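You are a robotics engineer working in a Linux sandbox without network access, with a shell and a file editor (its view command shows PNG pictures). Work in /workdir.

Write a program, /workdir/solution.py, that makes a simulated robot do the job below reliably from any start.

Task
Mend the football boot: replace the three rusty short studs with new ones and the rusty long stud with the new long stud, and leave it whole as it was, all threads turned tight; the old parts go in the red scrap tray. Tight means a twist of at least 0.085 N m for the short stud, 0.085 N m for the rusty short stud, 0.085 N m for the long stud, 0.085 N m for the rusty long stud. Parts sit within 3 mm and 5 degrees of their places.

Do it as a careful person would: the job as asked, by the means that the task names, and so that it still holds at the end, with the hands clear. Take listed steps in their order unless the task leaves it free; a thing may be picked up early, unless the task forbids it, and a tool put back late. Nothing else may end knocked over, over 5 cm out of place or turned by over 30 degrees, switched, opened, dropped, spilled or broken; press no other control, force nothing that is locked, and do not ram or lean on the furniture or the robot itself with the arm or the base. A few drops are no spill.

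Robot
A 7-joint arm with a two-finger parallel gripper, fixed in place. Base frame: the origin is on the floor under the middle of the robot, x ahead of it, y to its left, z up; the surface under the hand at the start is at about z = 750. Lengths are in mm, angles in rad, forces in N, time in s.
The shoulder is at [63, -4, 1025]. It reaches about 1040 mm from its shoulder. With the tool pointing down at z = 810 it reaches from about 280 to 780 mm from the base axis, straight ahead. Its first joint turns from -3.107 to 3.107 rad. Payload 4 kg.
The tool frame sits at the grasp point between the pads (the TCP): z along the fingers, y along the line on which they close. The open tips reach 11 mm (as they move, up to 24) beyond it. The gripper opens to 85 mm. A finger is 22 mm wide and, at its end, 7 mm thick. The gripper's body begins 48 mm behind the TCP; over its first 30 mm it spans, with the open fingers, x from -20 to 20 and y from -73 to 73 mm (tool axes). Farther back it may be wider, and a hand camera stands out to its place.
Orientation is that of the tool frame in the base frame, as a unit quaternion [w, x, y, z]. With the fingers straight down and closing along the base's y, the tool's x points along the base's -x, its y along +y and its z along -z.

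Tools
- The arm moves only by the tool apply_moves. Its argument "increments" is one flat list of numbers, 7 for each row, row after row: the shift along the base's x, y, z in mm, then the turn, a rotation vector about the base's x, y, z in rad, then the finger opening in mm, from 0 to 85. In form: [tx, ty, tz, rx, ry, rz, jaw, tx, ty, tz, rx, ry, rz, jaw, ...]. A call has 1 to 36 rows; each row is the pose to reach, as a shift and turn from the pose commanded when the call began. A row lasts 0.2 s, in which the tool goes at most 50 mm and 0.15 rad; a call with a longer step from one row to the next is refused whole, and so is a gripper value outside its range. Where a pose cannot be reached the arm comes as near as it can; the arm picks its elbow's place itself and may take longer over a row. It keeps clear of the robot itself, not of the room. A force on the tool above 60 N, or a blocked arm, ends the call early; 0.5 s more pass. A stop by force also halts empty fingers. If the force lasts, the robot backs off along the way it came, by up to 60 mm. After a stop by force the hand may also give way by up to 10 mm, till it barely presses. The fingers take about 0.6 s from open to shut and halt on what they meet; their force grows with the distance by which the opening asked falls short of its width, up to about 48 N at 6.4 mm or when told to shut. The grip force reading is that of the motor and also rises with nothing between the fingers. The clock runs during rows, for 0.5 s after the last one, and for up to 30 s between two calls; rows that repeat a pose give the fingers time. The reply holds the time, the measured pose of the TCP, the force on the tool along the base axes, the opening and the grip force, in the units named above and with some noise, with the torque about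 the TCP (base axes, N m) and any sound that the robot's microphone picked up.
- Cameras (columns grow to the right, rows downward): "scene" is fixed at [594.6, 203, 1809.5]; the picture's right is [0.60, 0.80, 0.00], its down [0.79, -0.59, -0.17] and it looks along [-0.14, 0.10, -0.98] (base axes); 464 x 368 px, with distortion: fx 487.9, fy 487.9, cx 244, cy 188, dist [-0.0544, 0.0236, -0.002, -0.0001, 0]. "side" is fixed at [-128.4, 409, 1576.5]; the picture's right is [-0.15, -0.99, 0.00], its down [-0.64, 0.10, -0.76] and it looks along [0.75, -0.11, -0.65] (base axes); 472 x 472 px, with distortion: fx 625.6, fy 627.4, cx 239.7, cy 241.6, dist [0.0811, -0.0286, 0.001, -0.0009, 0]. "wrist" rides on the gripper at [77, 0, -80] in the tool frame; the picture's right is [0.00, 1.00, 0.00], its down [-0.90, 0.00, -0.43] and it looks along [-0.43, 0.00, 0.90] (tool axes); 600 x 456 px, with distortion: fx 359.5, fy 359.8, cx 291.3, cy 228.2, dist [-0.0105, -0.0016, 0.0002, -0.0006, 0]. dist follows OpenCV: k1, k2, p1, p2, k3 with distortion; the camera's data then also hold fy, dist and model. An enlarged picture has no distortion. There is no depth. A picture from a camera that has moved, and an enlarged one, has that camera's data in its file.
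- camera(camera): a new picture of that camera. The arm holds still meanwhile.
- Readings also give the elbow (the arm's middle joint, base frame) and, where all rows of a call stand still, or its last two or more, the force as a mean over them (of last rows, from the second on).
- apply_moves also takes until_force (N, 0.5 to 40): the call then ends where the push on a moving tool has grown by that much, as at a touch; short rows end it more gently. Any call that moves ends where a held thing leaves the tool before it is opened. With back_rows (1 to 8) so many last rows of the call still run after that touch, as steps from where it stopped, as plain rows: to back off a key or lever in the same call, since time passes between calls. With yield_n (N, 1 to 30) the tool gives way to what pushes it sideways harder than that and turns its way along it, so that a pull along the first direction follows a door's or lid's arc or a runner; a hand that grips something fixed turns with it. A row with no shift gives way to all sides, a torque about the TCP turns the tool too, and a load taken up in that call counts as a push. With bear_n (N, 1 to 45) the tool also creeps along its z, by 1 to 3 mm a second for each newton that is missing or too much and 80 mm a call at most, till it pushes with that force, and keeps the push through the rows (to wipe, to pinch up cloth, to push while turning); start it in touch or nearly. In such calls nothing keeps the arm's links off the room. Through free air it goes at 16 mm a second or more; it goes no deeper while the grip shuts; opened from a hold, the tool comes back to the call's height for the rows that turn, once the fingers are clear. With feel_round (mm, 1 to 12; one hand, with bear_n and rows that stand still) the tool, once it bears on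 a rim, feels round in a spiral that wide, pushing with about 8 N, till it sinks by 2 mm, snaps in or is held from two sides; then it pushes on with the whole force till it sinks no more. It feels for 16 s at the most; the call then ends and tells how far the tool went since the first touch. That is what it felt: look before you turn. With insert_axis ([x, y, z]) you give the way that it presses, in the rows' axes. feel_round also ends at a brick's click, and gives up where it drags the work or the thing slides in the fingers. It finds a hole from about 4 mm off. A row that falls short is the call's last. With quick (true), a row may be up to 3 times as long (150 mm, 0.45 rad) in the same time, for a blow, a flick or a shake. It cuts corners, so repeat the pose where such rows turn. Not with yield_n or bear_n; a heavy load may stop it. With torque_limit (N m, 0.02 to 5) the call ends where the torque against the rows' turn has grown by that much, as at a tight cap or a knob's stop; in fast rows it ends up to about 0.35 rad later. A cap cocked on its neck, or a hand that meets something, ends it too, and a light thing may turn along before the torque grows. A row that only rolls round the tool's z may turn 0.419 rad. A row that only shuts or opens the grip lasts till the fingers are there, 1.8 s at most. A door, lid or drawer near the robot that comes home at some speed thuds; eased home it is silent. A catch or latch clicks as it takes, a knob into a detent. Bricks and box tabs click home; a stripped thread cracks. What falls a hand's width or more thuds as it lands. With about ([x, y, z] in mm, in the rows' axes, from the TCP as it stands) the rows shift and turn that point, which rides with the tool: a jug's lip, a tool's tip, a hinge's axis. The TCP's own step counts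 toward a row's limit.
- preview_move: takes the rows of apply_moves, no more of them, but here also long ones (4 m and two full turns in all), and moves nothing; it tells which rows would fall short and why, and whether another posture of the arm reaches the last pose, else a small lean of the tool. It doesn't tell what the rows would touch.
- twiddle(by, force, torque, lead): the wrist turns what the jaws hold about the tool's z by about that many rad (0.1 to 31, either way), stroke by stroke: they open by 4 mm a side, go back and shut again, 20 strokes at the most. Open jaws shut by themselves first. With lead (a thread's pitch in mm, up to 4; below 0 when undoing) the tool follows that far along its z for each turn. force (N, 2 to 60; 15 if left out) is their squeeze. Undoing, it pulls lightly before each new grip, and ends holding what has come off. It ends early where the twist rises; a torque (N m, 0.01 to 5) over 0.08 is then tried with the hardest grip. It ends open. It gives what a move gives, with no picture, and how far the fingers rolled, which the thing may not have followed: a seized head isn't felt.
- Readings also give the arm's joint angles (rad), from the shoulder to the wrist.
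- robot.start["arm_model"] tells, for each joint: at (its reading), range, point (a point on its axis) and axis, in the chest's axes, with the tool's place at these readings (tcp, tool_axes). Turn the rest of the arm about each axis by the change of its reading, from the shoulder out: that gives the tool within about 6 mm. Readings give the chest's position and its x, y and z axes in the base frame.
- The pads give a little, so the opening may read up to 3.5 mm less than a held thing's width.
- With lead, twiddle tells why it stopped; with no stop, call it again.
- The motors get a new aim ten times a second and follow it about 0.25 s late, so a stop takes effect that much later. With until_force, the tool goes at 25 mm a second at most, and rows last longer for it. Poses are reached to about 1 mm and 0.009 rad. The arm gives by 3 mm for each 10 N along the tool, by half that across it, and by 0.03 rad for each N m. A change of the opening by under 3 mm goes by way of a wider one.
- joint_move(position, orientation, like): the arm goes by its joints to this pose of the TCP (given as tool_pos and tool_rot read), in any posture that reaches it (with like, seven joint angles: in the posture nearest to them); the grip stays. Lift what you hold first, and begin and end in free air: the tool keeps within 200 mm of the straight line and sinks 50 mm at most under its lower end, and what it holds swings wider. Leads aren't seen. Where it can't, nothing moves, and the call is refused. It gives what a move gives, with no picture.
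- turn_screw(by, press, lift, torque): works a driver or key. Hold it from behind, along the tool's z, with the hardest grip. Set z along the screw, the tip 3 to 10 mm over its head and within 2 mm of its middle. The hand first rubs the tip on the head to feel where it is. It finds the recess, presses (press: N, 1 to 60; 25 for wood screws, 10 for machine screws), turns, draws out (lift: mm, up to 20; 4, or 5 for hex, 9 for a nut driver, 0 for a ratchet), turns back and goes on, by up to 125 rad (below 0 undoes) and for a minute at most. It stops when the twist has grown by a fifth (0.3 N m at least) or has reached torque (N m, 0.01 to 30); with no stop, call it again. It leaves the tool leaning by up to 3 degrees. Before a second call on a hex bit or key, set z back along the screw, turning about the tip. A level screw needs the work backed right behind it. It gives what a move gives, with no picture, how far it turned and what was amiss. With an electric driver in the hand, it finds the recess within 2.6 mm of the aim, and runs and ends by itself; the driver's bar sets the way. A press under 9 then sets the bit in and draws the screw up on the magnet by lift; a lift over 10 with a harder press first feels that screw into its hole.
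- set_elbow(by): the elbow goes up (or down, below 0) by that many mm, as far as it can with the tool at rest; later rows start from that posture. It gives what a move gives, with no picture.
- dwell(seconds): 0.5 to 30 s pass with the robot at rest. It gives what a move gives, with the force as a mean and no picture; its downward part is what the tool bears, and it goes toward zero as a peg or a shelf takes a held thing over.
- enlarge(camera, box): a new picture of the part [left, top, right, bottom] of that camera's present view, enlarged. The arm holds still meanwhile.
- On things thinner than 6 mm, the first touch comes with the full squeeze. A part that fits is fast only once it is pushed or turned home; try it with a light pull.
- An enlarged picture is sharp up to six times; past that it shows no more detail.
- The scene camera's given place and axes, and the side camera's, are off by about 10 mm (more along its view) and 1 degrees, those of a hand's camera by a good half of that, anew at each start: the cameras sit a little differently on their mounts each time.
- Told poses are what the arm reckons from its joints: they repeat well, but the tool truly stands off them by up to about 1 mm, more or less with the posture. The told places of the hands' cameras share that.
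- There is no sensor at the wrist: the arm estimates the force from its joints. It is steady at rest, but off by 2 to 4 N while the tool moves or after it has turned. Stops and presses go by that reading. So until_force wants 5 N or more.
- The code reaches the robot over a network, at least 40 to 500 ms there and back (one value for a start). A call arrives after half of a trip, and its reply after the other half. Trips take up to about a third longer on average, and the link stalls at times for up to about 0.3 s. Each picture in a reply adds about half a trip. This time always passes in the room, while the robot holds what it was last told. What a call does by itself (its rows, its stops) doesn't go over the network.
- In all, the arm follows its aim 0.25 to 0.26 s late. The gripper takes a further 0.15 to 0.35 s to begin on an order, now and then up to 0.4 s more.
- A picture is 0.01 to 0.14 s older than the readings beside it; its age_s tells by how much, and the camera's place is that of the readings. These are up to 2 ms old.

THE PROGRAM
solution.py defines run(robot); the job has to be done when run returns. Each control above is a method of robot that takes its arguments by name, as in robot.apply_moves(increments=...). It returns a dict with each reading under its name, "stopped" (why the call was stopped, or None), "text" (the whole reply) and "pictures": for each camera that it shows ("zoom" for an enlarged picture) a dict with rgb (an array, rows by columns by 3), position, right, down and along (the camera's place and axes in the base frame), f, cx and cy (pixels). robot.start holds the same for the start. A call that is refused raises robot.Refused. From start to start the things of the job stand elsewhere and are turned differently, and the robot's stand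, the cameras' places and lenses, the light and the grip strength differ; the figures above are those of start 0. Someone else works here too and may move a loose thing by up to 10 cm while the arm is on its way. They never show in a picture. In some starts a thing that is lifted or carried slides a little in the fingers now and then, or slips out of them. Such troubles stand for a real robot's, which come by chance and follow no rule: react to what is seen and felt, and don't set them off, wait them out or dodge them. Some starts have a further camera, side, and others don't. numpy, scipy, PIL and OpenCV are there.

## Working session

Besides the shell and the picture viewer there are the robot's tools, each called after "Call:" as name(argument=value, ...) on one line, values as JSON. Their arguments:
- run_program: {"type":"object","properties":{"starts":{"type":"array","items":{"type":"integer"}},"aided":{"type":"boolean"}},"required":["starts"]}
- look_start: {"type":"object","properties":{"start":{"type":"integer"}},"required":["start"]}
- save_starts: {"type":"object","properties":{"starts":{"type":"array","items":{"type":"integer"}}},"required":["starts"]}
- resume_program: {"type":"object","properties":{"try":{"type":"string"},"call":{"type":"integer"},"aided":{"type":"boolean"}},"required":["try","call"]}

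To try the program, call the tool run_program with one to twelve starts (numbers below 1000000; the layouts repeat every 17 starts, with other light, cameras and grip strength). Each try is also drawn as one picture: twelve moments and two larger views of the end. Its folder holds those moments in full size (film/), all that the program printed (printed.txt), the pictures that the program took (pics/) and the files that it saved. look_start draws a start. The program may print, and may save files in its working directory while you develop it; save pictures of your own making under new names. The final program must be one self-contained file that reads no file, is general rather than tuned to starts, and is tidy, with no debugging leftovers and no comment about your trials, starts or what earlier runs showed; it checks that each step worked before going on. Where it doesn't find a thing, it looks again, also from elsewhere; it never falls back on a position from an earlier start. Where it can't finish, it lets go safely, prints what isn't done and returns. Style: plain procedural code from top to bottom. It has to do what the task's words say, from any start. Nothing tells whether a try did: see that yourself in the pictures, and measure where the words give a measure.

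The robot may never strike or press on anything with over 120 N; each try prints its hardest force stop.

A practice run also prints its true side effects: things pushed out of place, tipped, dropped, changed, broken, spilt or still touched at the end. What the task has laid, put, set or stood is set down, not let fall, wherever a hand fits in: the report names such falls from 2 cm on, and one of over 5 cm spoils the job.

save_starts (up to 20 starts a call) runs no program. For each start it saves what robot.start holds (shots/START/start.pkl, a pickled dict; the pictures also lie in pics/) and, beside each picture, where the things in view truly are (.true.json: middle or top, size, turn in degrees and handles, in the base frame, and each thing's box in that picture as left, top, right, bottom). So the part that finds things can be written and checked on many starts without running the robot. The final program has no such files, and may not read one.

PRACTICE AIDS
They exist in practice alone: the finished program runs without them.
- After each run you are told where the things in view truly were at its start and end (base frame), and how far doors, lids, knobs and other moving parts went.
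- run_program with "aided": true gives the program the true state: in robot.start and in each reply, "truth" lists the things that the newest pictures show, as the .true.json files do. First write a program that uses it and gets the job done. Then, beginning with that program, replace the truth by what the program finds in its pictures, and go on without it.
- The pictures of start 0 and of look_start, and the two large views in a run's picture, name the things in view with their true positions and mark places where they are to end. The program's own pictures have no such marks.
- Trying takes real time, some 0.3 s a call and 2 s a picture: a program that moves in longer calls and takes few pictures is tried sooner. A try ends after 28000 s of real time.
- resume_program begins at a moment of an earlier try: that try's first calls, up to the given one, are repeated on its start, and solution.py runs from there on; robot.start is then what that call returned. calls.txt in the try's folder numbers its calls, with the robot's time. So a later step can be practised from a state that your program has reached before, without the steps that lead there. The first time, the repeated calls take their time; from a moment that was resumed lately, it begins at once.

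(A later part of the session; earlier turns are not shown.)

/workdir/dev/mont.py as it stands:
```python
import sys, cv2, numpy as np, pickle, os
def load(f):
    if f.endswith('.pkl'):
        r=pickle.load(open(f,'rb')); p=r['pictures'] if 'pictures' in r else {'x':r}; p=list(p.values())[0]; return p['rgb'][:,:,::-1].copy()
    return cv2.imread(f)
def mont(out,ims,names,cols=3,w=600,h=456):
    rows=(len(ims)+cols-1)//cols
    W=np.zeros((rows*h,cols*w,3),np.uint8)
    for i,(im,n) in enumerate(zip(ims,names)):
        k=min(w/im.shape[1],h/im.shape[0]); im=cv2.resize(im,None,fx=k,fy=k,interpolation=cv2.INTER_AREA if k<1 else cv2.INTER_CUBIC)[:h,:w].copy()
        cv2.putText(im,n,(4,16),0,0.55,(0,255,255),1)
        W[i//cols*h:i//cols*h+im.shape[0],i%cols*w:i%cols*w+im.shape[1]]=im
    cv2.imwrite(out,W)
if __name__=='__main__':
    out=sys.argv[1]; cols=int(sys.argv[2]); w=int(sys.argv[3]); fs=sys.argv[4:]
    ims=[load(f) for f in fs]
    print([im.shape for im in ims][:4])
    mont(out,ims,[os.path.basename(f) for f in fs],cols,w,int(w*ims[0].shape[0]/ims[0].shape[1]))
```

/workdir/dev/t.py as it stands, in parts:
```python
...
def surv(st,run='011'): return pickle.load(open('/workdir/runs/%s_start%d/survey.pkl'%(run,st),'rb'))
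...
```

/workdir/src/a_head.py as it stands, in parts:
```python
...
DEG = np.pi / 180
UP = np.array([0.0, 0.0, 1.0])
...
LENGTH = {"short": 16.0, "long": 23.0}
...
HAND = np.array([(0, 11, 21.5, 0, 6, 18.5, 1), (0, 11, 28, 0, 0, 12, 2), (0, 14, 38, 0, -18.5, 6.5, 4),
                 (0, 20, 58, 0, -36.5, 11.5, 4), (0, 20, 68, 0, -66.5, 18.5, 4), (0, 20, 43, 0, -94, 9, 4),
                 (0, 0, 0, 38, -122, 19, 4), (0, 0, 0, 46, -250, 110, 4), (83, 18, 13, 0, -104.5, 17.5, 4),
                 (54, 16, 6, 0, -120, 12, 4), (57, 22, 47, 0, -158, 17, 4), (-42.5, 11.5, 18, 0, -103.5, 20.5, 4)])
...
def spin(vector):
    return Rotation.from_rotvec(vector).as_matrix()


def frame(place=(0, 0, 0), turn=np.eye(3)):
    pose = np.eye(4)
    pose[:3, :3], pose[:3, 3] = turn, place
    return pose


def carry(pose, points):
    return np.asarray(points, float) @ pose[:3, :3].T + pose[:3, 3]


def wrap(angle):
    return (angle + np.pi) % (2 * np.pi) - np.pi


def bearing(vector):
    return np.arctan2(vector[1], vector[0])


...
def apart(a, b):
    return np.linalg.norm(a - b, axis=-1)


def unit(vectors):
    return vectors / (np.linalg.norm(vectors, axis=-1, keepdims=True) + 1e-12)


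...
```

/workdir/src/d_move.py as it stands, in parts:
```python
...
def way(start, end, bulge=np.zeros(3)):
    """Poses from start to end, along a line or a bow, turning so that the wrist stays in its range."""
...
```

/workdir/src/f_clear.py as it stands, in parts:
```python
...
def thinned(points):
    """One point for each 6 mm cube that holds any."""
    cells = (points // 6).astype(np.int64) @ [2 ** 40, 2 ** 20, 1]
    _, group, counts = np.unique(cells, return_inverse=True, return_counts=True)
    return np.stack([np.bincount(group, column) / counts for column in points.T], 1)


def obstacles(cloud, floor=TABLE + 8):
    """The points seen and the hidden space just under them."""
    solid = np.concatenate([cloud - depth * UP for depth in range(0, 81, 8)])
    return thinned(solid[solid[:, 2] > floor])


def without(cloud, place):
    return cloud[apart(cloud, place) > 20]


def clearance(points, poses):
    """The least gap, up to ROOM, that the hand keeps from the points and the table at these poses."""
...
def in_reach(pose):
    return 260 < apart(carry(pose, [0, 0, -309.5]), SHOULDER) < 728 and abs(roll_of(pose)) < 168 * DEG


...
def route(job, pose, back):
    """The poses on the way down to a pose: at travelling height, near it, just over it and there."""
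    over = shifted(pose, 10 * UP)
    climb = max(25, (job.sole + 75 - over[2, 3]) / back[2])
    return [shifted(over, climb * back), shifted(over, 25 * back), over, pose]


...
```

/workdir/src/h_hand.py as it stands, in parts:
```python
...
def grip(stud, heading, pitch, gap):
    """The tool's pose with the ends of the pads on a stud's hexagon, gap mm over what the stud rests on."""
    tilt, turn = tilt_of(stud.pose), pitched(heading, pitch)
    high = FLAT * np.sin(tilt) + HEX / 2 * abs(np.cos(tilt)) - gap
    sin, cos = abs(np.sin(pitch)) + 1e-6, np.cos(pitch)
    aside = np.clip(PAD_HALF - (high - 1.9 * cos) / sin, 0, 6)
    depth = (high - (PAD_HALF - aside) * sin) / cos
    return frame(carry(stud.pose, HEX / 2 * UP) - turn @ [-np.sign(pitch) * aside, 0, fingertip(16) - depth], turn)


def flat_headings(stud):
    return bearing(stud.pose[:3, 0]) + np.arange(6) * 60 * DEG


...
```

```bash
cd /workdir; cat > dev/t12.py <<'E'
exec(open('/workdir/dev/t.py').read())
def why(points,pose):
    middle_x, half_x, half_y, rounding, middle_z, half_z, margin = HAND.T
    local=carry(np.linalg.inv(pose),points); x,y,z=local.T[...,None]
    beside = np.hypot(np.maximum(abs(x - middle_x) - half_x, 0), np.maximum(abs(y) - half_y, 0)) - rounding
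    gaps = np.hypot(np.maximum(beside, 0), np.maximum(abs(z - middle_z) - half_z, 0)) - margin
    i,j=np.unravel_index(gaps.argmin(),gaps.shape); return gaps.min(),j,points[i],(gaps.min(1)<=0).sum()
if __name__=='__main__':
  ims=[]
  for st in (3,5,8,11):
    d=surv(st); cloud=thinned(np.load('/workdir/my/cloud%d.npy'%st))
    o=np.array([x['centre'] for x in d['truth'] if x['name']=='rusty long stud'][0],float); B=frame([o[0],o[1],0],d['boot'][:3,:3])
    q=carry(np.linalg.inv(B),cloud); k=2.2; im=np.zeros((520,520,3),np.uint8); order=np.argsort(q[:,2])
    col=cv2.applyColorMap(np.clip((q[:,2]-740)/240*255,0,255).astype(np.uint8)[:,None],cv2.COLORMAP_TURBO)[:,0]
    for i in order: cv2.circle(im,(int(260-(q[i,1]-120)*k),int(260-(q[i,0]-40)*k)),3,col[i].tolist(),-1)
    ims.append(im)
    for x in d['truth']:
        if 'stud' in x['name'] and 'rack' not in x['name'] and 770<x['centre'][2]<800:
            kind='long' if 'long' in x['name'] else 'short'
            turn=spin((x['yaw']+30)*DEG*UP)
            pose=frame(np.array(x['centre'])-turn[:,2]*(LENGTH[kind]-6)/2,turn)
            stud=SimpleNamespace(pose=pose,kind=kind,place=carry(pose,7*UP))
            pts=obstacles(without(cloud,stud.place),carry(pose,4*UP)[2]); res=[]
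            for heading in flat_headings(stud):
                for pitch in (0,12,-12,21,-21,30,-30):
                    p=grip(stud,heading,pitch*DEG,.8)
                    g=why(pts,p); res.append((g[3],-g[0],round(wrap(heading-bearing(B[:3,0]))/DEG),pitch,g[1],carry(np.linalg.inv(B),g[2]).round().tolist(),in_reach(p)))
            print(st,kind,carry(np.linalg.inv(B),stud.place).round())
            for r in sorted(res)[:4]: print('    n %d gap %.1f h %d pitch %d box %d at %s reach %s'%(r[0],-r[1],*r[2:]))
  cv2.imwrite('/workdir/my/rack.png',np.vstack([np.hstack(ims[:2]),np.hstack(ims[2:])]))
E
python3 dev/t12.py
```

```text
3 short [  8. 120. 777.]
    n 0 gap 7.4 h -5 pitch 30 box 0 at [24.0, 91.0, 777.0] reach True
    n 0 gap 7.4 h 175 pitch -30 box 0 at [24.0, 91.0, 777.0] reach False
    n 0 gap 3.4 h -125 pitch -12 box 10 at [-8.0, 9.0, 914.0] reach True
    n 0 gap 1.2 h 175 pitch -21 box 3 at [24.0, 180.0, 832.0] reach False
3 short [ 34.  80. 777.]
    n 7 gap -4.0 h -125 pitch 21 box 8 at [22.0, 41.0, 907.0] reach True
    n 15 gap -4.0 h -125 pitch 30 box 7 at [123.0, 139.0, 910.0] reach True
    n 18 gap -3.9 h 55 pitch -12 box 10 at [126.0, 144.0, 919.0] reach True
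    n 21 gap -4.0 h 55 pitch -21 box 10 at [122.0, 139.0, 914.0] reach True
3 long [ 67. 114. 776.]
    n 2 gap -1.2 h 55 pitch 0 box 4 at [23.0, 173.0, 873.0] reach True
    n 8 gap -2.8 h 55 pitch 12 box 11 at [38.0, 39.0, 903.0] reach True
    n 8 gap -4.0 h 175 pitch -12 box 4 at [38.0, 179.0, 873.0] reach False
    n 8 gap -4.0 h 175 pitch 0 box 11 at [120.0, 124.0, 881.0] reach False
5 short [  2. 125. 777.]
    n 0 gap 9.7 h 6 pitch 30 box 0 at [29.0, 103.0, 777.0] reach True
    n 0 gap 9.7 h -174 pitch -30 box 0 at [29.0, 103.0, 777.0] reach False
    n 0 gap 7.7 h -174 pitch -21 box 0 at [29.0, 103.0, 777.0] reach False
    n 0 gap 7.5 h -174 pitch -12 box 3 at [22.0, 179.0, 825.0] reach False
5 short [ 35.  90. 777.]
    n 0 gap 5.8 h -54 pitch 12 box 3 at [4.0, 38.0, 824.0] reach True
    n 10 gap -3.7 h -54 pitch 0 box 10 at [44.0, 5.0, 936.0] reach True
    n 34 gap -4.0 h -114 pitch 12 box 8 at [-7.0, 25.0, 904.0] reach True
    n 40 gap -4.0 h 126 pitch 0 box 10 at [22.0, 173.0, 944.0] reach True
5 long [ 61. 131. 777.]
    n 21 gap -4.0 h 66 pitch 21 box 11 at [24.0, 43.0, 892.0] reach True
    n 43 gap -4.0 h 66 pitch 12 box 10 at [31.0, 173.0, 952.0] reach True
    n 64 gap -4.0 h -174 pitch 0 box 4 at [36.0, 184.0, 874.0] reach False
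    n 70 gap -4.0 h 6 pitch -12 box 6 at [123.0, 132.0, 911.0] reach True
8 short [  6. 116. 777.]
    n 0 gap 8.4 h -4 pitch 30 box 0 at [25.0, 87.0, 777.0] reach True
    n 0 gap 8.4 h 176 pitch -30 box 0 at [25.0, 87.0, 777.0] reach False
    n 0 gap 6.5 h -4 pitch 21 box 3 at [26.0, 179.0, 830.0] reach True
    n 0 gap 6.5 h 176 pitch -21 box 3 at [26.0, 179.0, 830.0] reach False
8 short [ 33.  76. 777.]
    n 7 gap -3.2 h -124 pitch 21 box 8 at [15.0, 39.0, 907.0] reach True
    n 12 gap -4.0 h -124 pitch 30 box 7 at [123.0, 136.0, 919.0] reach True
    n 20 gap -4.0 h -64 pitch 21 box 7 at [27.0, 173.0, 952.0] reach True
    n 20 gap -4.0 h 56 pitch -12 box 11 at [22.0, 45.0, 892.0] reach True
8 long [ 66. 112. 777.]
    n 0 gap 3.8 h 56 pitch 0 box 4 at [25.0, 173.0, 865.0] reach True
    n 6 gap -4.0 h 176 pitch 0 box 11 at [115.0, 123.0, 878.0] reach False
    n 17 gap -4.0 h 56 pitch 12 box 11 at [38.0, 39.0, 896.0] reach True
    n 21 gap -4.0 h 176 pitch -12 box 4 at [36.0, 172.0, 868.0] reach False
11 short [  1. 127. 777.]
    n 0 gap 7.8 h -180 pitch -30 box 0 at [20.0, 99.0, 777.0] reach True
    n 0 gap 7.8 h 0 pitch 30 box 0 at [20.0, 99.0, 777.0] reach True
    n 0 gap 6.1 h -180 pitch -21 box 0 at [20.0, 99.0, 777.0] reach True
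    n 0 gap 2.0 h -120 pitch -12 box 10 at [-11.0, 9.0, 913.0] reach True
11 short [ 32.  89. 777.]
    n 12 gap -4.0 h -60 pitch 12 box 8 at [53.0, 27.0, 904.0] reach True
    n 22 gap -3.8 h -60 pitch 0 box 10 at [39.0, 5.0, 936.0] reach True
    n 30 gap -4.0 h -120 pitch 12 box 8 at [-9.0, 23.0, 903.0] reach True
    n 31 gap -4.0 h -120 pitch 21 box 7 at [31.0, 174.0, 940.0] reach False
11 long [ 61. 127. 776.]
    n 10 gap -4.0 h 60 pitch 12 box 10 at [34.0, 174.0, 950.0] reach True
    n 28 gap -4.0 h 60 pitch 21 box 11 at [24.0, 41.0, 884.0] reach True
    n 33 gap -4.0 h -180 pitch 0 box 11 at [115.0, 132.0, 879.0] reach True
    n 74 gap -4.0 h -180 pitch -12 box 4 at [25.0, 175.0, 874.0] reach True
```

View /workdir/my/rack.png

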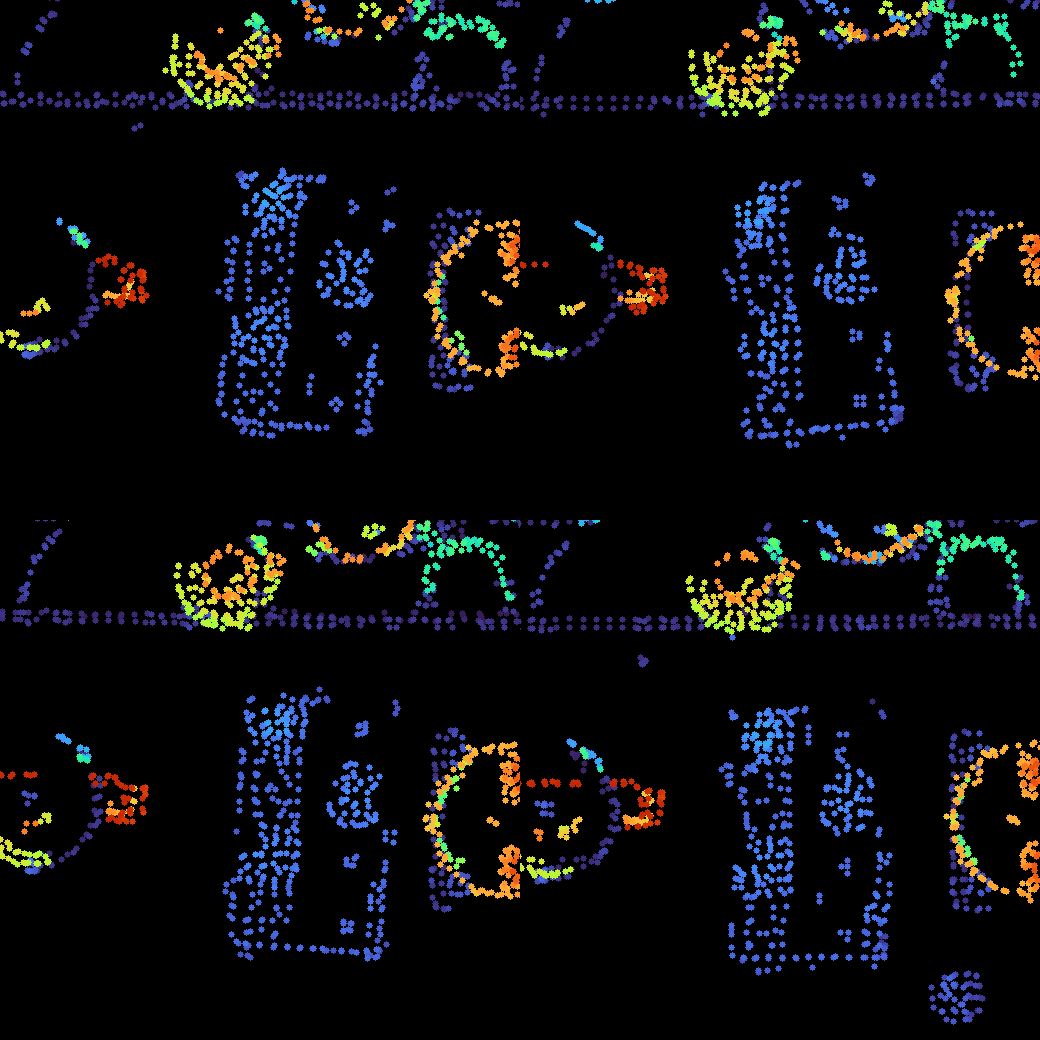

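```bash
cd /workdir; cat > dev/t13.py <<'E'
exec(open('/workdir/dev/t12.py').read().split("if __name__")[0])
for st in (3,5,8,11):
    d=surv(st); cloud=thinned(np.load('/workdir/my/cloud%d.npy'%st))
    o=np.array([x['centre'] for x in d['truth'] if x['name']=='rusty long stud'][0],float); B=frame([o[0],o[1],0],d['boot'][:3,:3])
    for x in d['truth']:
        if 'stud' in x['name'] and 'rack' not in x['name'] and 770<x['centre'][2]<800:
            kind='long' if 'long' in x['name'] else 'short'
            turn=spin((x['yaw']+30)*DEG*UP)
            pose=frame(np.array(x['centre'])-turn[:,2]*(LENGTH[kind]-6)/2,turn)
            stud=SimpleNamespace(pose=pose,kind=kind,place=carry(pose,7*UP))
            pts=obstacles(without(cloud,stud.place),carry(pose,4*UP)[2]); res=[]
            pts=pts[apart(pts[:,:2],stud.place[:2])<260]
            for heading in np.arange(-180,180,7.5)*DEG+bearing(B[:3,0]):
                for pitch in (0,6,-6,12,-12,21,-21,30,-30,38,-38):
                    p=grip(stud,heading,pitch*DEG,.8)
                    if not in_reach(p): continue
                    g=why(pts,p); rg=-9
                    if g[0]>0: rg=max(clearance(pts,[p]+way(r[2],r[0])) for r in (route(SimpleNamespace(sole=905),p,unit(UP-sl*(p[:3,2]+UP))) for sl in (1,.5,0)))
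                    res.append((-min(rg,g[0]),g[0],round(wrap(heading-bearing(B[:3,0]))/DEG),pitch,g[1],carry(np.linalg.inv(B),g[2]).round().tolist()))
            print(st,kind,carry(np.linalg.inv(B),stud.place).round(),sum(r[0]<0 for r in res))
            for r in sorted(res)[:5]: print('    route %.1f gap %.1f h %d pitch %d box %d at %s'%(-r[0],*r[1:]))
E
python3 dev/t13.py
```

```text
3 short [  8. 120. 777.] 45
    route 9.9 gap 9.9 h -7 pitch 38 box 0 at [24.0, 91.0, 777.0]
    route 9.9 gap 9.9 h 172 pitch -38 box 0 at [24.0, 91.0, 777.0]
    route 9.6 gap 9.6 h 7 pitch 38 box 0 at [24.0, 91.0, 777.0]
    route 9.5 gap 9.5 h 0 pitch 38 box 0 at [24.0, 91.0, 777.0]
    route 8.1 gap 8.1 h 7 pitch 30 box 4 at [5.0, 39.0, 846.0]
3 short [ 34.  80. 777.] 2
    route 0.6 gap 0.6 h -52 pitch 21 box 7 at [24.0, 171.0, 952.0]
    route 0.6 gap 0.6 h 128 pitch -21 box 7 at [24.0, 171.0, 952.0]
    route -9.0 gap -4.0 h -165 pitch -38 box 4 at [-9.0, 25.0, 830.0]
    route -9.0 gap -4.0 h -165 pitch -30 box 4 at [-9.0, 25.0, 846.0]
    route -9.0 gap -4.0 h -165 pitch -21 box 5 at [-9.0, 25.0, 886.0]
3 long [ 67. 114. 776.] 5
    route 6.3 gap 6.3 h 60 pitch 6 box 4 at [141.0, 86.0, 852.0]
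    route 5.7 gap 5.7 h 52 pitch 6 box 4 at [22.0, 173.0, 865.0]
    route 4.1 gap 4.5 h 60 pitch 0 box 4 at [22.0, 173.0, 865.0]
    route 1.0 gap 1.0 h 67 pitch 6 box 10 at [41.0, 186.0, 946.0]
    route 0.3 gap 0.3 h 45 pitch 6 box 4 at [25.0, 174.0, 864.0]
5 short [  2. 125. 777.] 49
    route 12.0 gap 12.0 h 7 pitch 38 box 0 at [29.0, 103.0, 777.0]
    route 12.0 gap 14.2 h -180 pitch -38 box 0 at [29.0, 103.0, 777.0]
    route 12.0 gap 14.2 h 0 pitch 38 box 0 at [29.0, 103.0, 777.0]
    route 12.0 gap 15.1 h -7 pitch 38 box 0 at [22.0, 92.0, 775.0]
    route 12.0 gap 15.1 h 172 pitch -38 box 0 at [22.0, 92.0, 775.0]
5 short [ 35.  90. 777.] 9
    route 5.2 gap 5.2 h -142 pitch 6 box 1 at [18.0, 116.0, 778.0]
    route 4.7 gap 4.7 h -52 pitch 12 box 3 at [4.0, 38.0, 824.0]
    route 3.7 gap 3.7 h -52 pitch 6 box 3 at [4.0, 38.0, 824.0]
    route 2.3 gap 2.4 h -142 pitch 12 box 4 at [26.0, 173.0, 873.0]
    route 1.2 gap 1.2 h -128 pitch 21 box 11 at [107.0, 145.0, 863.0]
5 long [ 61. 131. 777.] 0
    route -9.0 gap -4.0 h -180 pitch -38 box 4 at [16.0, 182.0, 869.0]
    route -9.0 gap -4.0 h -180 pitch -30 box 4 at [16.0, 182.0, 869.0]
    route -9.0 gap -4.0 h -180 pitch -21 box 4 at [16.0, 182.0, 869.0]
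    route -9.0 gap -4.0 h -180 pitch -12 box 5 at [22.0, 173.0, 888.0]
    route -9.0 gap -4.0 h -180 pitch -6 box 7 at [25.0, 173.0, 934.0]
8 short [  6. 116. 777.] 45
    route 11.2 gap 11.2 h -7 pitch 38 box 0 at [25.0, 87.0, 777.0]
    route 11.2 gap 11.2 h 172 pitch -38 box 0 at [25.0, 87.0, 777.0]
    route 11.1 gap 11.1 h -15 pitch 38 box 3 at [26.0, 179.0, 830.0]
    route 11.1 gap 11.1 h 165 pitch -38 box 3 at [26.0, 179.0, 830.0]
    route 10.5 gap 10.5 h 0 pitch 38 box 0 at [25.0, 87.0, 777.0]
8 short [ 33.  76. 777.] 4
    route 2.0 gap 2.0 h -52 pitch 30 box 7 at [21.0, 178.0, 945.0]
    route 2.0 gap 2.0 h 128 pitch -30 box 7 at [21.0, 178.0, 945.0]
    route 1.4 gap 1.4 h -52 pitch 21 box 8 at [50.0, 26.0, 907.0]
    route 0.9 gap 0.9 h 128 pitch -21 box 10 at [21.0, 178.0, 921.0]
    route -0.4 gap 0.3 h 142 pitch -38 box 4 at [25.0, 173.0, 865.0]
8 long [ 66. 112. 777.] 9
    route 5.5 gap 5.5 h 60 pitch 0 box 10 at [36.0, 173.0, 944.0]
    route 5.2 gap 5.2 h 60 pitch 6 box 11 at [38.0, 39.0, 904.0]
    route 4.2 gap 4.2 h 52 pitch 6 box 11 at [38.0, 39.0, 904.0]
    route 1.7 gap 1.9 h 165 pitch -12 box 4 at [41.0, 186.0, 874.0]
    route 1.7 gap 1.7 h 45 pitch 6 box 8 at [121.0, 146.0, 885.0]
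11 short [  1. 127. 777.] 48
    route 11.0 gap 11.0 h 172 pitch -38 box 0 at [20.0, 99.0, 777.0]
    route 11.0 gap 11.0 h -7 pitch 38 box 0 at [20.0, 99.0, 777.0]
    route 10.7 gap 10.7 h 22 pitch 38 box 0 at [20.0, 99.0, 777.0]
    route 10.6 gap 10.6 h 22 pitch 30 box 0 at [20.0, 99.0, 777.0]
    route 10.3 gap 10.3 h -15 pitch 38 box 3 at [21.0, 184.0, 830.0]
11 short [ 32.  89. 777.] 6
    route 4.0 gap 4.0 h -52 pitch 12 box 8 at [53.0, 27.0, 904.0]
    route 4.0 gap 4.0 h -52 pitch 6 box 8 at [53.0, 27.0, 896.0]
    route 3.9 gap 4.1 h -142 pitch 12 box 3 at [53.0, 27.0, 824.0]
    route 3.2 gap 3.2 h -142 pitch 6 box 3 at [53.0, 27.0, 824.0]
    route 2.3 gap 2.9 h 135 pitch -21 box 4 at [34.0, 174.0, 867.0]
11 long [ 61. 127. 776.] 1
    route 2.6 gap 2.6 h 45 pitch 21 box 3 at [24.0, 179.0, 830.0]
    route -9.0 gap -4.0 h -180 pitch -38 box 4 at [21.0, 175.0, 865.0]
    route -9.0 gap -4.0 h -180 pitch -30 box 4 at [21.0, 175.0, 865.0]
    route -9.0 gap -4.0 h -180 pitch -21 box 4 at [21.0, 175.0, 865.0]
    route -9.0 gap -4.0 h -180 pitch -12 box 4 at [25.0, 175.0, 874.0]
```

```bash
cd /workdir; sed -i 's|aside = np.clip(PAD_HALF - (high - 1.9 \* cos) / sin, 0, 6)|aside = np.clip(PAD_HALF - (high - 1.9 * cos) / sin, 0, 8.5)|' src/h_hand.py
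cat > dev/t13.py <<'E'
exec(open('/workdir/dev/t12.py').read().split("if __name__")[0])
for st in (3,5,8,11):
    d=surv(st); cloud=thinned(np.load('/workdir/my/cloud%d.npy'%st))
    o=np.array([x['centre'] for x in d['truth'] if x['name']=='rusty long stud'][0],float); B=frame([o[0],o[1],0],d['boot'][:3,:3])
    for x in sorted((x for x in d['truth'] if 'centre' in x),key=lambda x:carry(np.linalg.inv(B),x['centre'])[0]):
        if 'stud' in x['name'] and 'rack' not in x['name'] and 770<x['centre'][2]<800:
            kind='long' if 'long' in x['name'] else 'short'
            turn=spin((x['yaw']+30)*DEG*UP)
            pose=frame(np.array(x['centre'])-turn[:,2]*(LENGTH[kind]-6)/2,turn)
            stud=SimpleNamespace(pose=pose,kind=kind,place=carry(pose,7*UP))
            cloud=without(cloud,stud.place)
            pts=obstacles(cloud,carry(pose,4*UP)[2]); res=[]
            pts=pts[apart(pts[:,:2],stud.place[:2])<330]
            print(st,kind,carry(np.linalg.inv(B),stud.place).round())
            for pitch in (0,10,20,30,40,50,60):
                res=[]
                for heading in np.arange(-180,180,7.5)*DEG+bearing(B[:3,0]):
                    p=grip(stud,heading,pitch*DEG,.8)
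                    if not in_reach(p): continue
                    g=why(pts,p); rg=[-9]
                    if g[0]>0: rg=[clearance(pts,[p]+way(r[2],r[0])) for r in (route(SimpleNamespace(sole=905),p,unit(UP-sl*(p[:3,2]+UP))) for sl in (1,.5,0))]
                    res.append((-min(max(rg),g[0]),np.round(rg).tolist(),g[0],round(wrap(heading-bearing(B[:3,0]))/DEG),pitch,g[1],carry(np.linalg.inv(B),g[2]).round().tolist()))
                r=sorted(res)[0]
                if r[0]<0: print('    route %.1f %s gap %.1f h %d pitch %d box %d at %s'%(-r[0],*r[1:]))
E
python3 dev/t13.py
```

```text
3 short [  8. 120. 777.]
    route 3.8 [4.0, 4.0, 4.0] gap 3.8 h -158 pitch 0 box 7 at [24.0, 171.0, 952.0]
    route 2.2 [2.0, 2.0, 2.0] gap 2.2 h 15 pitch 20 box 10 at [24.0, 171.0, 952.0]
    route 7.8 [8.0, 8.0, 8.0] gap 7.8 h 7 pitch 30 box 0 at [28.0, 93.0, 778.0]
    route 9.0 [9.0, 9.0, 9.0] gap 9.0 h 7 pitch 40 box 0 at [24.0, 91.0, 777.0]
    route 12.0 [12.0, 12.0, 10.0] gap 13.0 h -15 pitch 50 box 0 at [24.0, 91.0, 777.0]
    route 12.0 [12.0, 12.0, 10.0] gap 14.8 h -22 pitch 60 box 3 at [24.0, 186.0, 826.0]
3 short [ 34.  80. 777.]
    route 2.1 [-4.0, 2.0, 2.0] gap 2.1 h -52 pitch 20 box 7 at [24.0, 171.0, 952.0]
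    route 3.1 [3.0, 3.0, 3.0] gap 4.3 h -30 pitch 50 box 4 at [22.0, 173.0, 865.0]
    route 6.9 [7.0, 7.0, 7.0] gap 6.9 h -22 pitch 60 box 3 at [-6.0, 28.0, 824.0]
3 long [ 67. 114. 776.]
    route 4.1 [4.0, 4.0, 4.0] gap 4.5 h 60 pitch 0 box 4 at [22.0, 173.0, 865.0]
    route 2.0 [2.0, 1.0, -1.0] gap 2.0 h 45 pitch 10 box 4 at [23.0, 173.0, 873.0]
5 short [  2. 125. 777.]
    route 2.0 [2.0, 2.0, 2.0] gap 2.0 h -150 pitch 0 box 7 at [21.0, 173.0, 936.0]
    route 7.9 [8.0, 8.0, 8.0] gap 7.9 h 22 pitch 20 box 0 at [29.0, 103.0, 777.0]
    route 9.7 [10.0, 10.0, 10.0] gap 9.7 h 0 pitch 30 box 0 at [29.0, 103.0, 777.0]
    route 12.0 [12.0, 12.0, 11.0] gap 14.0 h -7 pitch 40 box 0 at [22.0, 92.0, 775.0]
    route 12.0 [12.0, 12.0, 12.0] gap 12.3 h 15 pitch 50 box 0 at [29.0, 103.0, 777.0]
    route 12.0 [12.0, 12.0, 12.0] gap 13.0 h 22 pitch 60 box 0 at [29.0, 103.0, 777.0]
5 short [ 35.  90. 777.]
    route 0.0 [0.0, 0.0, 0.0] gap 0.0 h -142 pitch 0 box 10 at [3.0, 4.0, 933.0]
    route 4.0 [4.0, 4.0, 4.0] gap 4.0 h -52 pitch 10 box 3 at [4.0, 38.0, 824.0]
    route 0.4 [-4.0, -4.0, 0.0] gap 0.4 h -128 pitch 20 box 8 at [7.0, 38.0, 907.0]
    route 4.7 [5.0, 2.0, -1.0] gap 4.7 h -22 pitch 50 box 4 at [24.0, 178.0, 847.0]
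    route 6.5 [6.0, 6.0, 6.0] gap 6.5 h -15 pitch 60 box 3 at [4.0, 38.0, 824.0]
5 long [ 61. 131. 777.]
8 short [  6. 116. 777.]
    route 5.5 [6.0, 6.0, 6.0] gap 5.5 h -142 pitch 0 box 4 at [28.0, 41.0, 867.0]
    route 3.3 [3.0, 3.0, 1.0] gap 3.3 h 135 pitch 10 box 10 at [21.0, 178.0, 945.0]
    route 5.1 [5.0, 5.0, 3.0] gap 5.1 h 0 pitch 20 box 4 at [11.0, 40.0, 848.0]
    route 7.7 [8.0, 8.0, 8.0] gap 7.7 h 0 pitch 30 box 0 at [25.0, 87.0, 777.0]
    route 10.3 [10.0, 10.0, 5.0] gap 10.3 h -15 pitch 40 box 3 at [26.0, 179.0, 830.0]
    route 12.0 [12.0, 12.0, 12.0] gap 12.9 h -7 pitch 50 box 0 at [25.0, 87.0, 777.0]
    route 12.0 [12.0, 12.0, 12.0] gap 17.0 h -15 pitch 60 box 0 at [21.0, 84.0, 774.0]
8 short [ 33.  76. 777.]
    route 0.2 [-3.0, 0.0, -2.0] gap 0.2 h -52 pitch 20 box 3 at [1.0, 36.0, 825.0]
    route 1.9 [-4.0, -4.0, 2.0] gap 1.9 h -52 pitch 30 box 7 at [21.0, 178.0, 945.0]
    route 5.3 [5.0, 5.0, 3.0] gap 5.3 h -30 pitch 50 box 3 at [-6.0, 28.0, 824.0]
    route 7.5 [7.0, 7.0, 6.0] gap 7.5 h -30 pitch 60 box 2 at [-10.0, 66.0, 775.0]
8 long [ 66. 112. 777.]
    route 5.5 [5.0, 5.0, 5.0] gap 5.5 h 60 pitch 0 box 10 at [36.0, 173.0, 944.0]
    route 0.3 [0.0, 0.0, 0.0] gap 0.3 h 45 pitch 10 box 11 at [23.0, 44.0, 900.0]
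11 short [  1. 127. 777.]
    route 0.6 [1.0, 1.0, 1.0] gap 1.0 h -172 pitch 0 box 4 at [20.0, 180.0, 868.0]
    route 9.2 [9.0, 9.0, 9.0] gap 9.2 h 22 pitch 20 box 1 at [20.0, 99.0, 777.0]
    route 10.3 [10.0, 10.0, 10.0] gap 10.3 h 22 pitch 30 box 1 at [20.0, 99.0, 777.0]
    route 10.6 [11.0, 11.0, 11.0] gap 10.6 h 22 pitch 40 box 0 at [20.0, 99.0, 777.0]
    route 12.0 [12.0, 12.0, 12.0] gap 12.7 h -7 pitch 50 box 0 at [20.0, 99.0, 777.0]
    route 12.0 [12.0, 12.0, 12.0] gap 13.4 h -22 pitch 60 box 4 at [-1.0, 216.0, 837.0]
11 short [ 32.  89. 777.]
    route 4.0 [4.0, 4.0, 4.0] gap 4.0 h -52 pitch 10 box 8 at [53.0, 27.0, 904.0]
    route 3.0 [-4.0, -4.0, 3.0] gap 3.3 h -45 pitch 20 box 3 at [3.0, 38.0, 830.0]
    route 7.6 [8.0, 5.0, 4.0] gap 7.6 h -22 pitch 50 box 1 at [4.0, 74.0, 775.0]
    route 6.1 [6.0, 6.0, 6.0] gap 6.1 h -15 pitch 60 box 1 at [4.0, 74.0, 775.0]
11 long [ 61. 127. 776.]
    route 1.8 [2.0, 1.0, -3.0] gap 1.8 h 45 pitch 20 box 3 at [24.0, 179.0, 830.0]
```

```bash
cd /workdir; python3 - <<'E'
import cv2,numpy as np
a=cv2.imread('shots/8/pics/000_side.png') 
import glob
fs=[f for f in sorted(glob.glob('shots/*/pics/000_side.png'))]
print(fs)
ims=[cv2.resize(cv2.imread(f),(500,500)) for f in fs[:6]]
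cv2.imwrite('my/sides.png',np.vstack([np.hstack(ims[:3]),np.hstack(ims[3:6])]))
E
```

```text
['shots/0/pics/000_side.png', 'shots/1/pics/000_side.png', 'shots/10/pics/000_side.png', 'shots/11/pics/000_side.png', 'shots/12/pics/000_side.png', 'shots/13/pics/000_side.png', 'shots/14/pics/000_side.png', 'shots/15/pics/000_side.png', 'shots/16/pics/000_side.png', 'shots/2/pics/000_side.png', 'shots/3/pics/000_side.png', 'shots/4/pics/000_side.png', 'shots/5/pics/000_side.png', 'shots/6/pics/000_side.png', 'shots/7/pics/000_side.png', 'shots/8/pics/000_side.png', 'shots/9/pics/000_side.png']
```

View /workdir/my/sides.png

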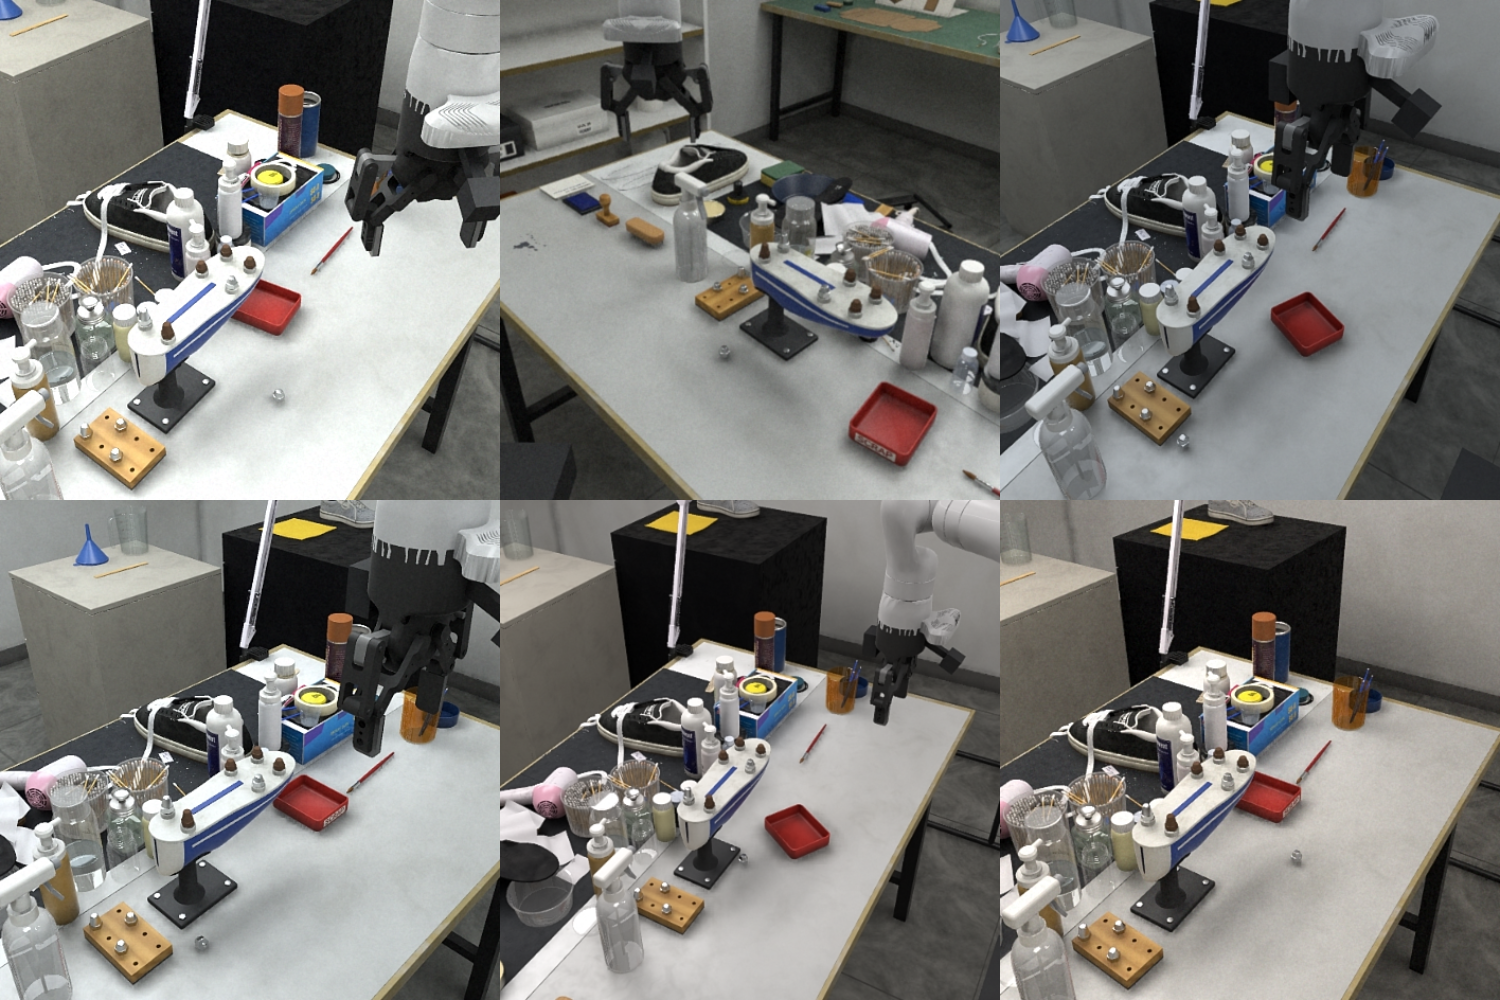

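```bash
cd /workdir; cat > dev/t14.py <<'E'
exec(open('/workdir/dev/t12.py').read().split("if __name__")[0])
allp=[]
for st in (3,5,8,11):
    d=surv(st); cloud=np.load('/workdir/my/cloud%d.npy'%st)
    o=np.array([x['centre'] for x in d['truth'] if x['name']=='rusty long stud'][0],float); B=frame([o[0],o[1],0],spin(UP*(45*DEG if st==3 else 0)))
    allp.append(carry(np.linalg.inv(B),cloud))
    cloud=thinned(cloud)
    for x in sorted((x for x in d['truth'] if 'centre' in x),key=lambda x:carry(np.linalg.inv(B),x['centre'])[0]):
        if 'stud' in x['name'] and 'rack' not in x['name'] and 770<x['centre'][2]<800:
            kind='long' if 'long' in x['name'] else 'short'
            turn=spin((x['yaw']+30)*DEG*UP)
            pose=frame(np.array(x['centre'])-turn[:,2]*(LENGTH[kind]-6)/2,turn)
            stud=SimpleNamespace(pose=pose,kind=kind,place=carry(pose,7*UP))
            cloud=without(cloud,stud.place)
            if kind!='long': continue
            pts=obstacles(cloud,carry(pose,4*UP)[2])
            print(st,kind,carry(np.linalg.inv(B),stud.place).round())
            for pitch in (50,60):
                for heading in np.array([-10,0,10,20])*DEG+bearing(B[:3,0]):
                    p=grip(stud,heading,pitch*DEG,.8); g=why(pts,p)
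                    print('   ',pitch,round(wrap(heading-bearing(B[:3,0]))/DEG),'gap %.1f box %d'%g[:2],carry(np.linalg.inv(B),g[2]).round(),g[3])
q=np.concatenate(allp); np.save('/workdir/my/bootcloud.npy',q)
q=q[(q[:,0]>-60)&(q[:,0]<170)&(q[:,1]>-60)&(q[:,1]<280)]
k=2.6; a=np.zeros((620,900,3),np.uint8); b=np.zeros((620,620,3),np.uint8)
col=cv2.applyColorMap(np.clip((q[:,0]+60)/230*255,0,255).astype(np.uint8)[:,None],cv2.COLORMAP_TURBO)[:,0]
m=q[:,0]<100
a[(610-(q[m,2]-740)*k).astype(int).clip(0,619),((280-q[m,1])*k).astype(int)]=col[m]
m=q[:,1]>45
col=cv2.applyColorMap(np.clip((q[:,1]-45)/235*255,0,255).astype(np.uint8)[:,None],cv2.COLORMAP_TURBO)[:,0]
b[(610-(q[m,2]-740)*k).astype(int).clip(0,619),((q[m,0]+60)*k).astype(int)]=col[m]
for z in range(750,980,50):
    cv2.putText(a,str(z),(0,int(610-(z-740)*k)),0,.4,(255,255,255))
for y in range(-50,280,50): cv2.putText(a,str(y),(int((280-y)*k),10),0,.4,(255,255,255))
for x in range(-50,170,50): cv2.putText(b,str(x),(int((x+60)*k),10),0,.4,(255,255,255))
cv2.imwrite('/workdir/my/elev.png',np.hstack([a,b]))
E
python3 dev/t14.py
```

```text
3 long [ 66. 115. 776.]
    50 -10 gap -4.0 box 4 [ 22. 184. 818.] 39
    50 0 gap -4.0 box 4 [ 23. 180. 832.] 18
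    50 10 gap -4.0 box 4 [ -4.  33. 835.] 92
    50 20 gap -4.0 box 4 [  2.  36. 833.] 111
    60 -10 gap -4.0 box 4 [ 22. 186. 826.] 23
    60 0 gap -0.6 box 4 [ 23. 180. 832.] 3
    60 10 gap -4.0 box 4 [ -4.  33. 835.] 68
    60 20 gap -4.0 box 4 [ -3.  33. 826.] 112
5 long [ 62. 131. 776.]
    50 -10 gap -4.0 box 3 [ 23. 179. 813.] 58
    50 0 gap -4.0 box 3 [ 23. 179. 813.] 41
    50 10 gap -4.0 box 3 [ 23. 179. 813.] 25
    50 20 gap -4.0 box 4 [  4.  38. 832.] 54
    60 -10 gap -4.0 box 3 [ 23. 179. 813.] 33
    60 0 gap -4.0 box 3 [ 23. 179. 813.] 22
    60 10 gap -4.0 box 3 [ 23. 179. 820.] 11
    60 20 gap -4.0 box 4 [  4.  38. 824.] 51
8 long [ 64. 113. 776.]
    50 -10 gap -4.0 box 3 [ 23. 179. 820.] 41
    50 0 gap -4.0 box 4 [ 22.  45. 836.] 20
    50 10 gap -4.0 box 4 [  0.  36. 825.] 90
    50 20 gap -4.0 box 4 [  0.  30. 834.] 122
    60 -10 gap -4.0 box 3 [ 23. 179. 820.] 23
    60 0 gap -3.0 box 4 [ 17.  44. 833.] 2
    60 10 gap -4.0 box 4 [  0.  36. 825.] 71
    60 20 gap -4.0 box 4 [  0.  30. 818.] 118
11 long [ 62. 127. 776.]
    50 -10 gap -4.0 box 3 [ 22. 181. 815.] 53
    50 0 gap -4.0 box 3 [ 22. 181. 815.] 41
    50 10 gap -4.0 box 3 [ 25. 179. 823.] 14
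    50 20 gap -4.0 box 4 [  3.  38. 838.] 61
    60 -10 gap -4.0 box 3 [ 22. 181. 815.] 30
    60 0 gap -4.0 box 3 [ 22. 181. 815.] 20
    60 10 gap -3.8 box 3 [ 24. 179. 821.] 5
    60 20 gap -4.0 box 4 [ -2.  32. 823.] 74
```

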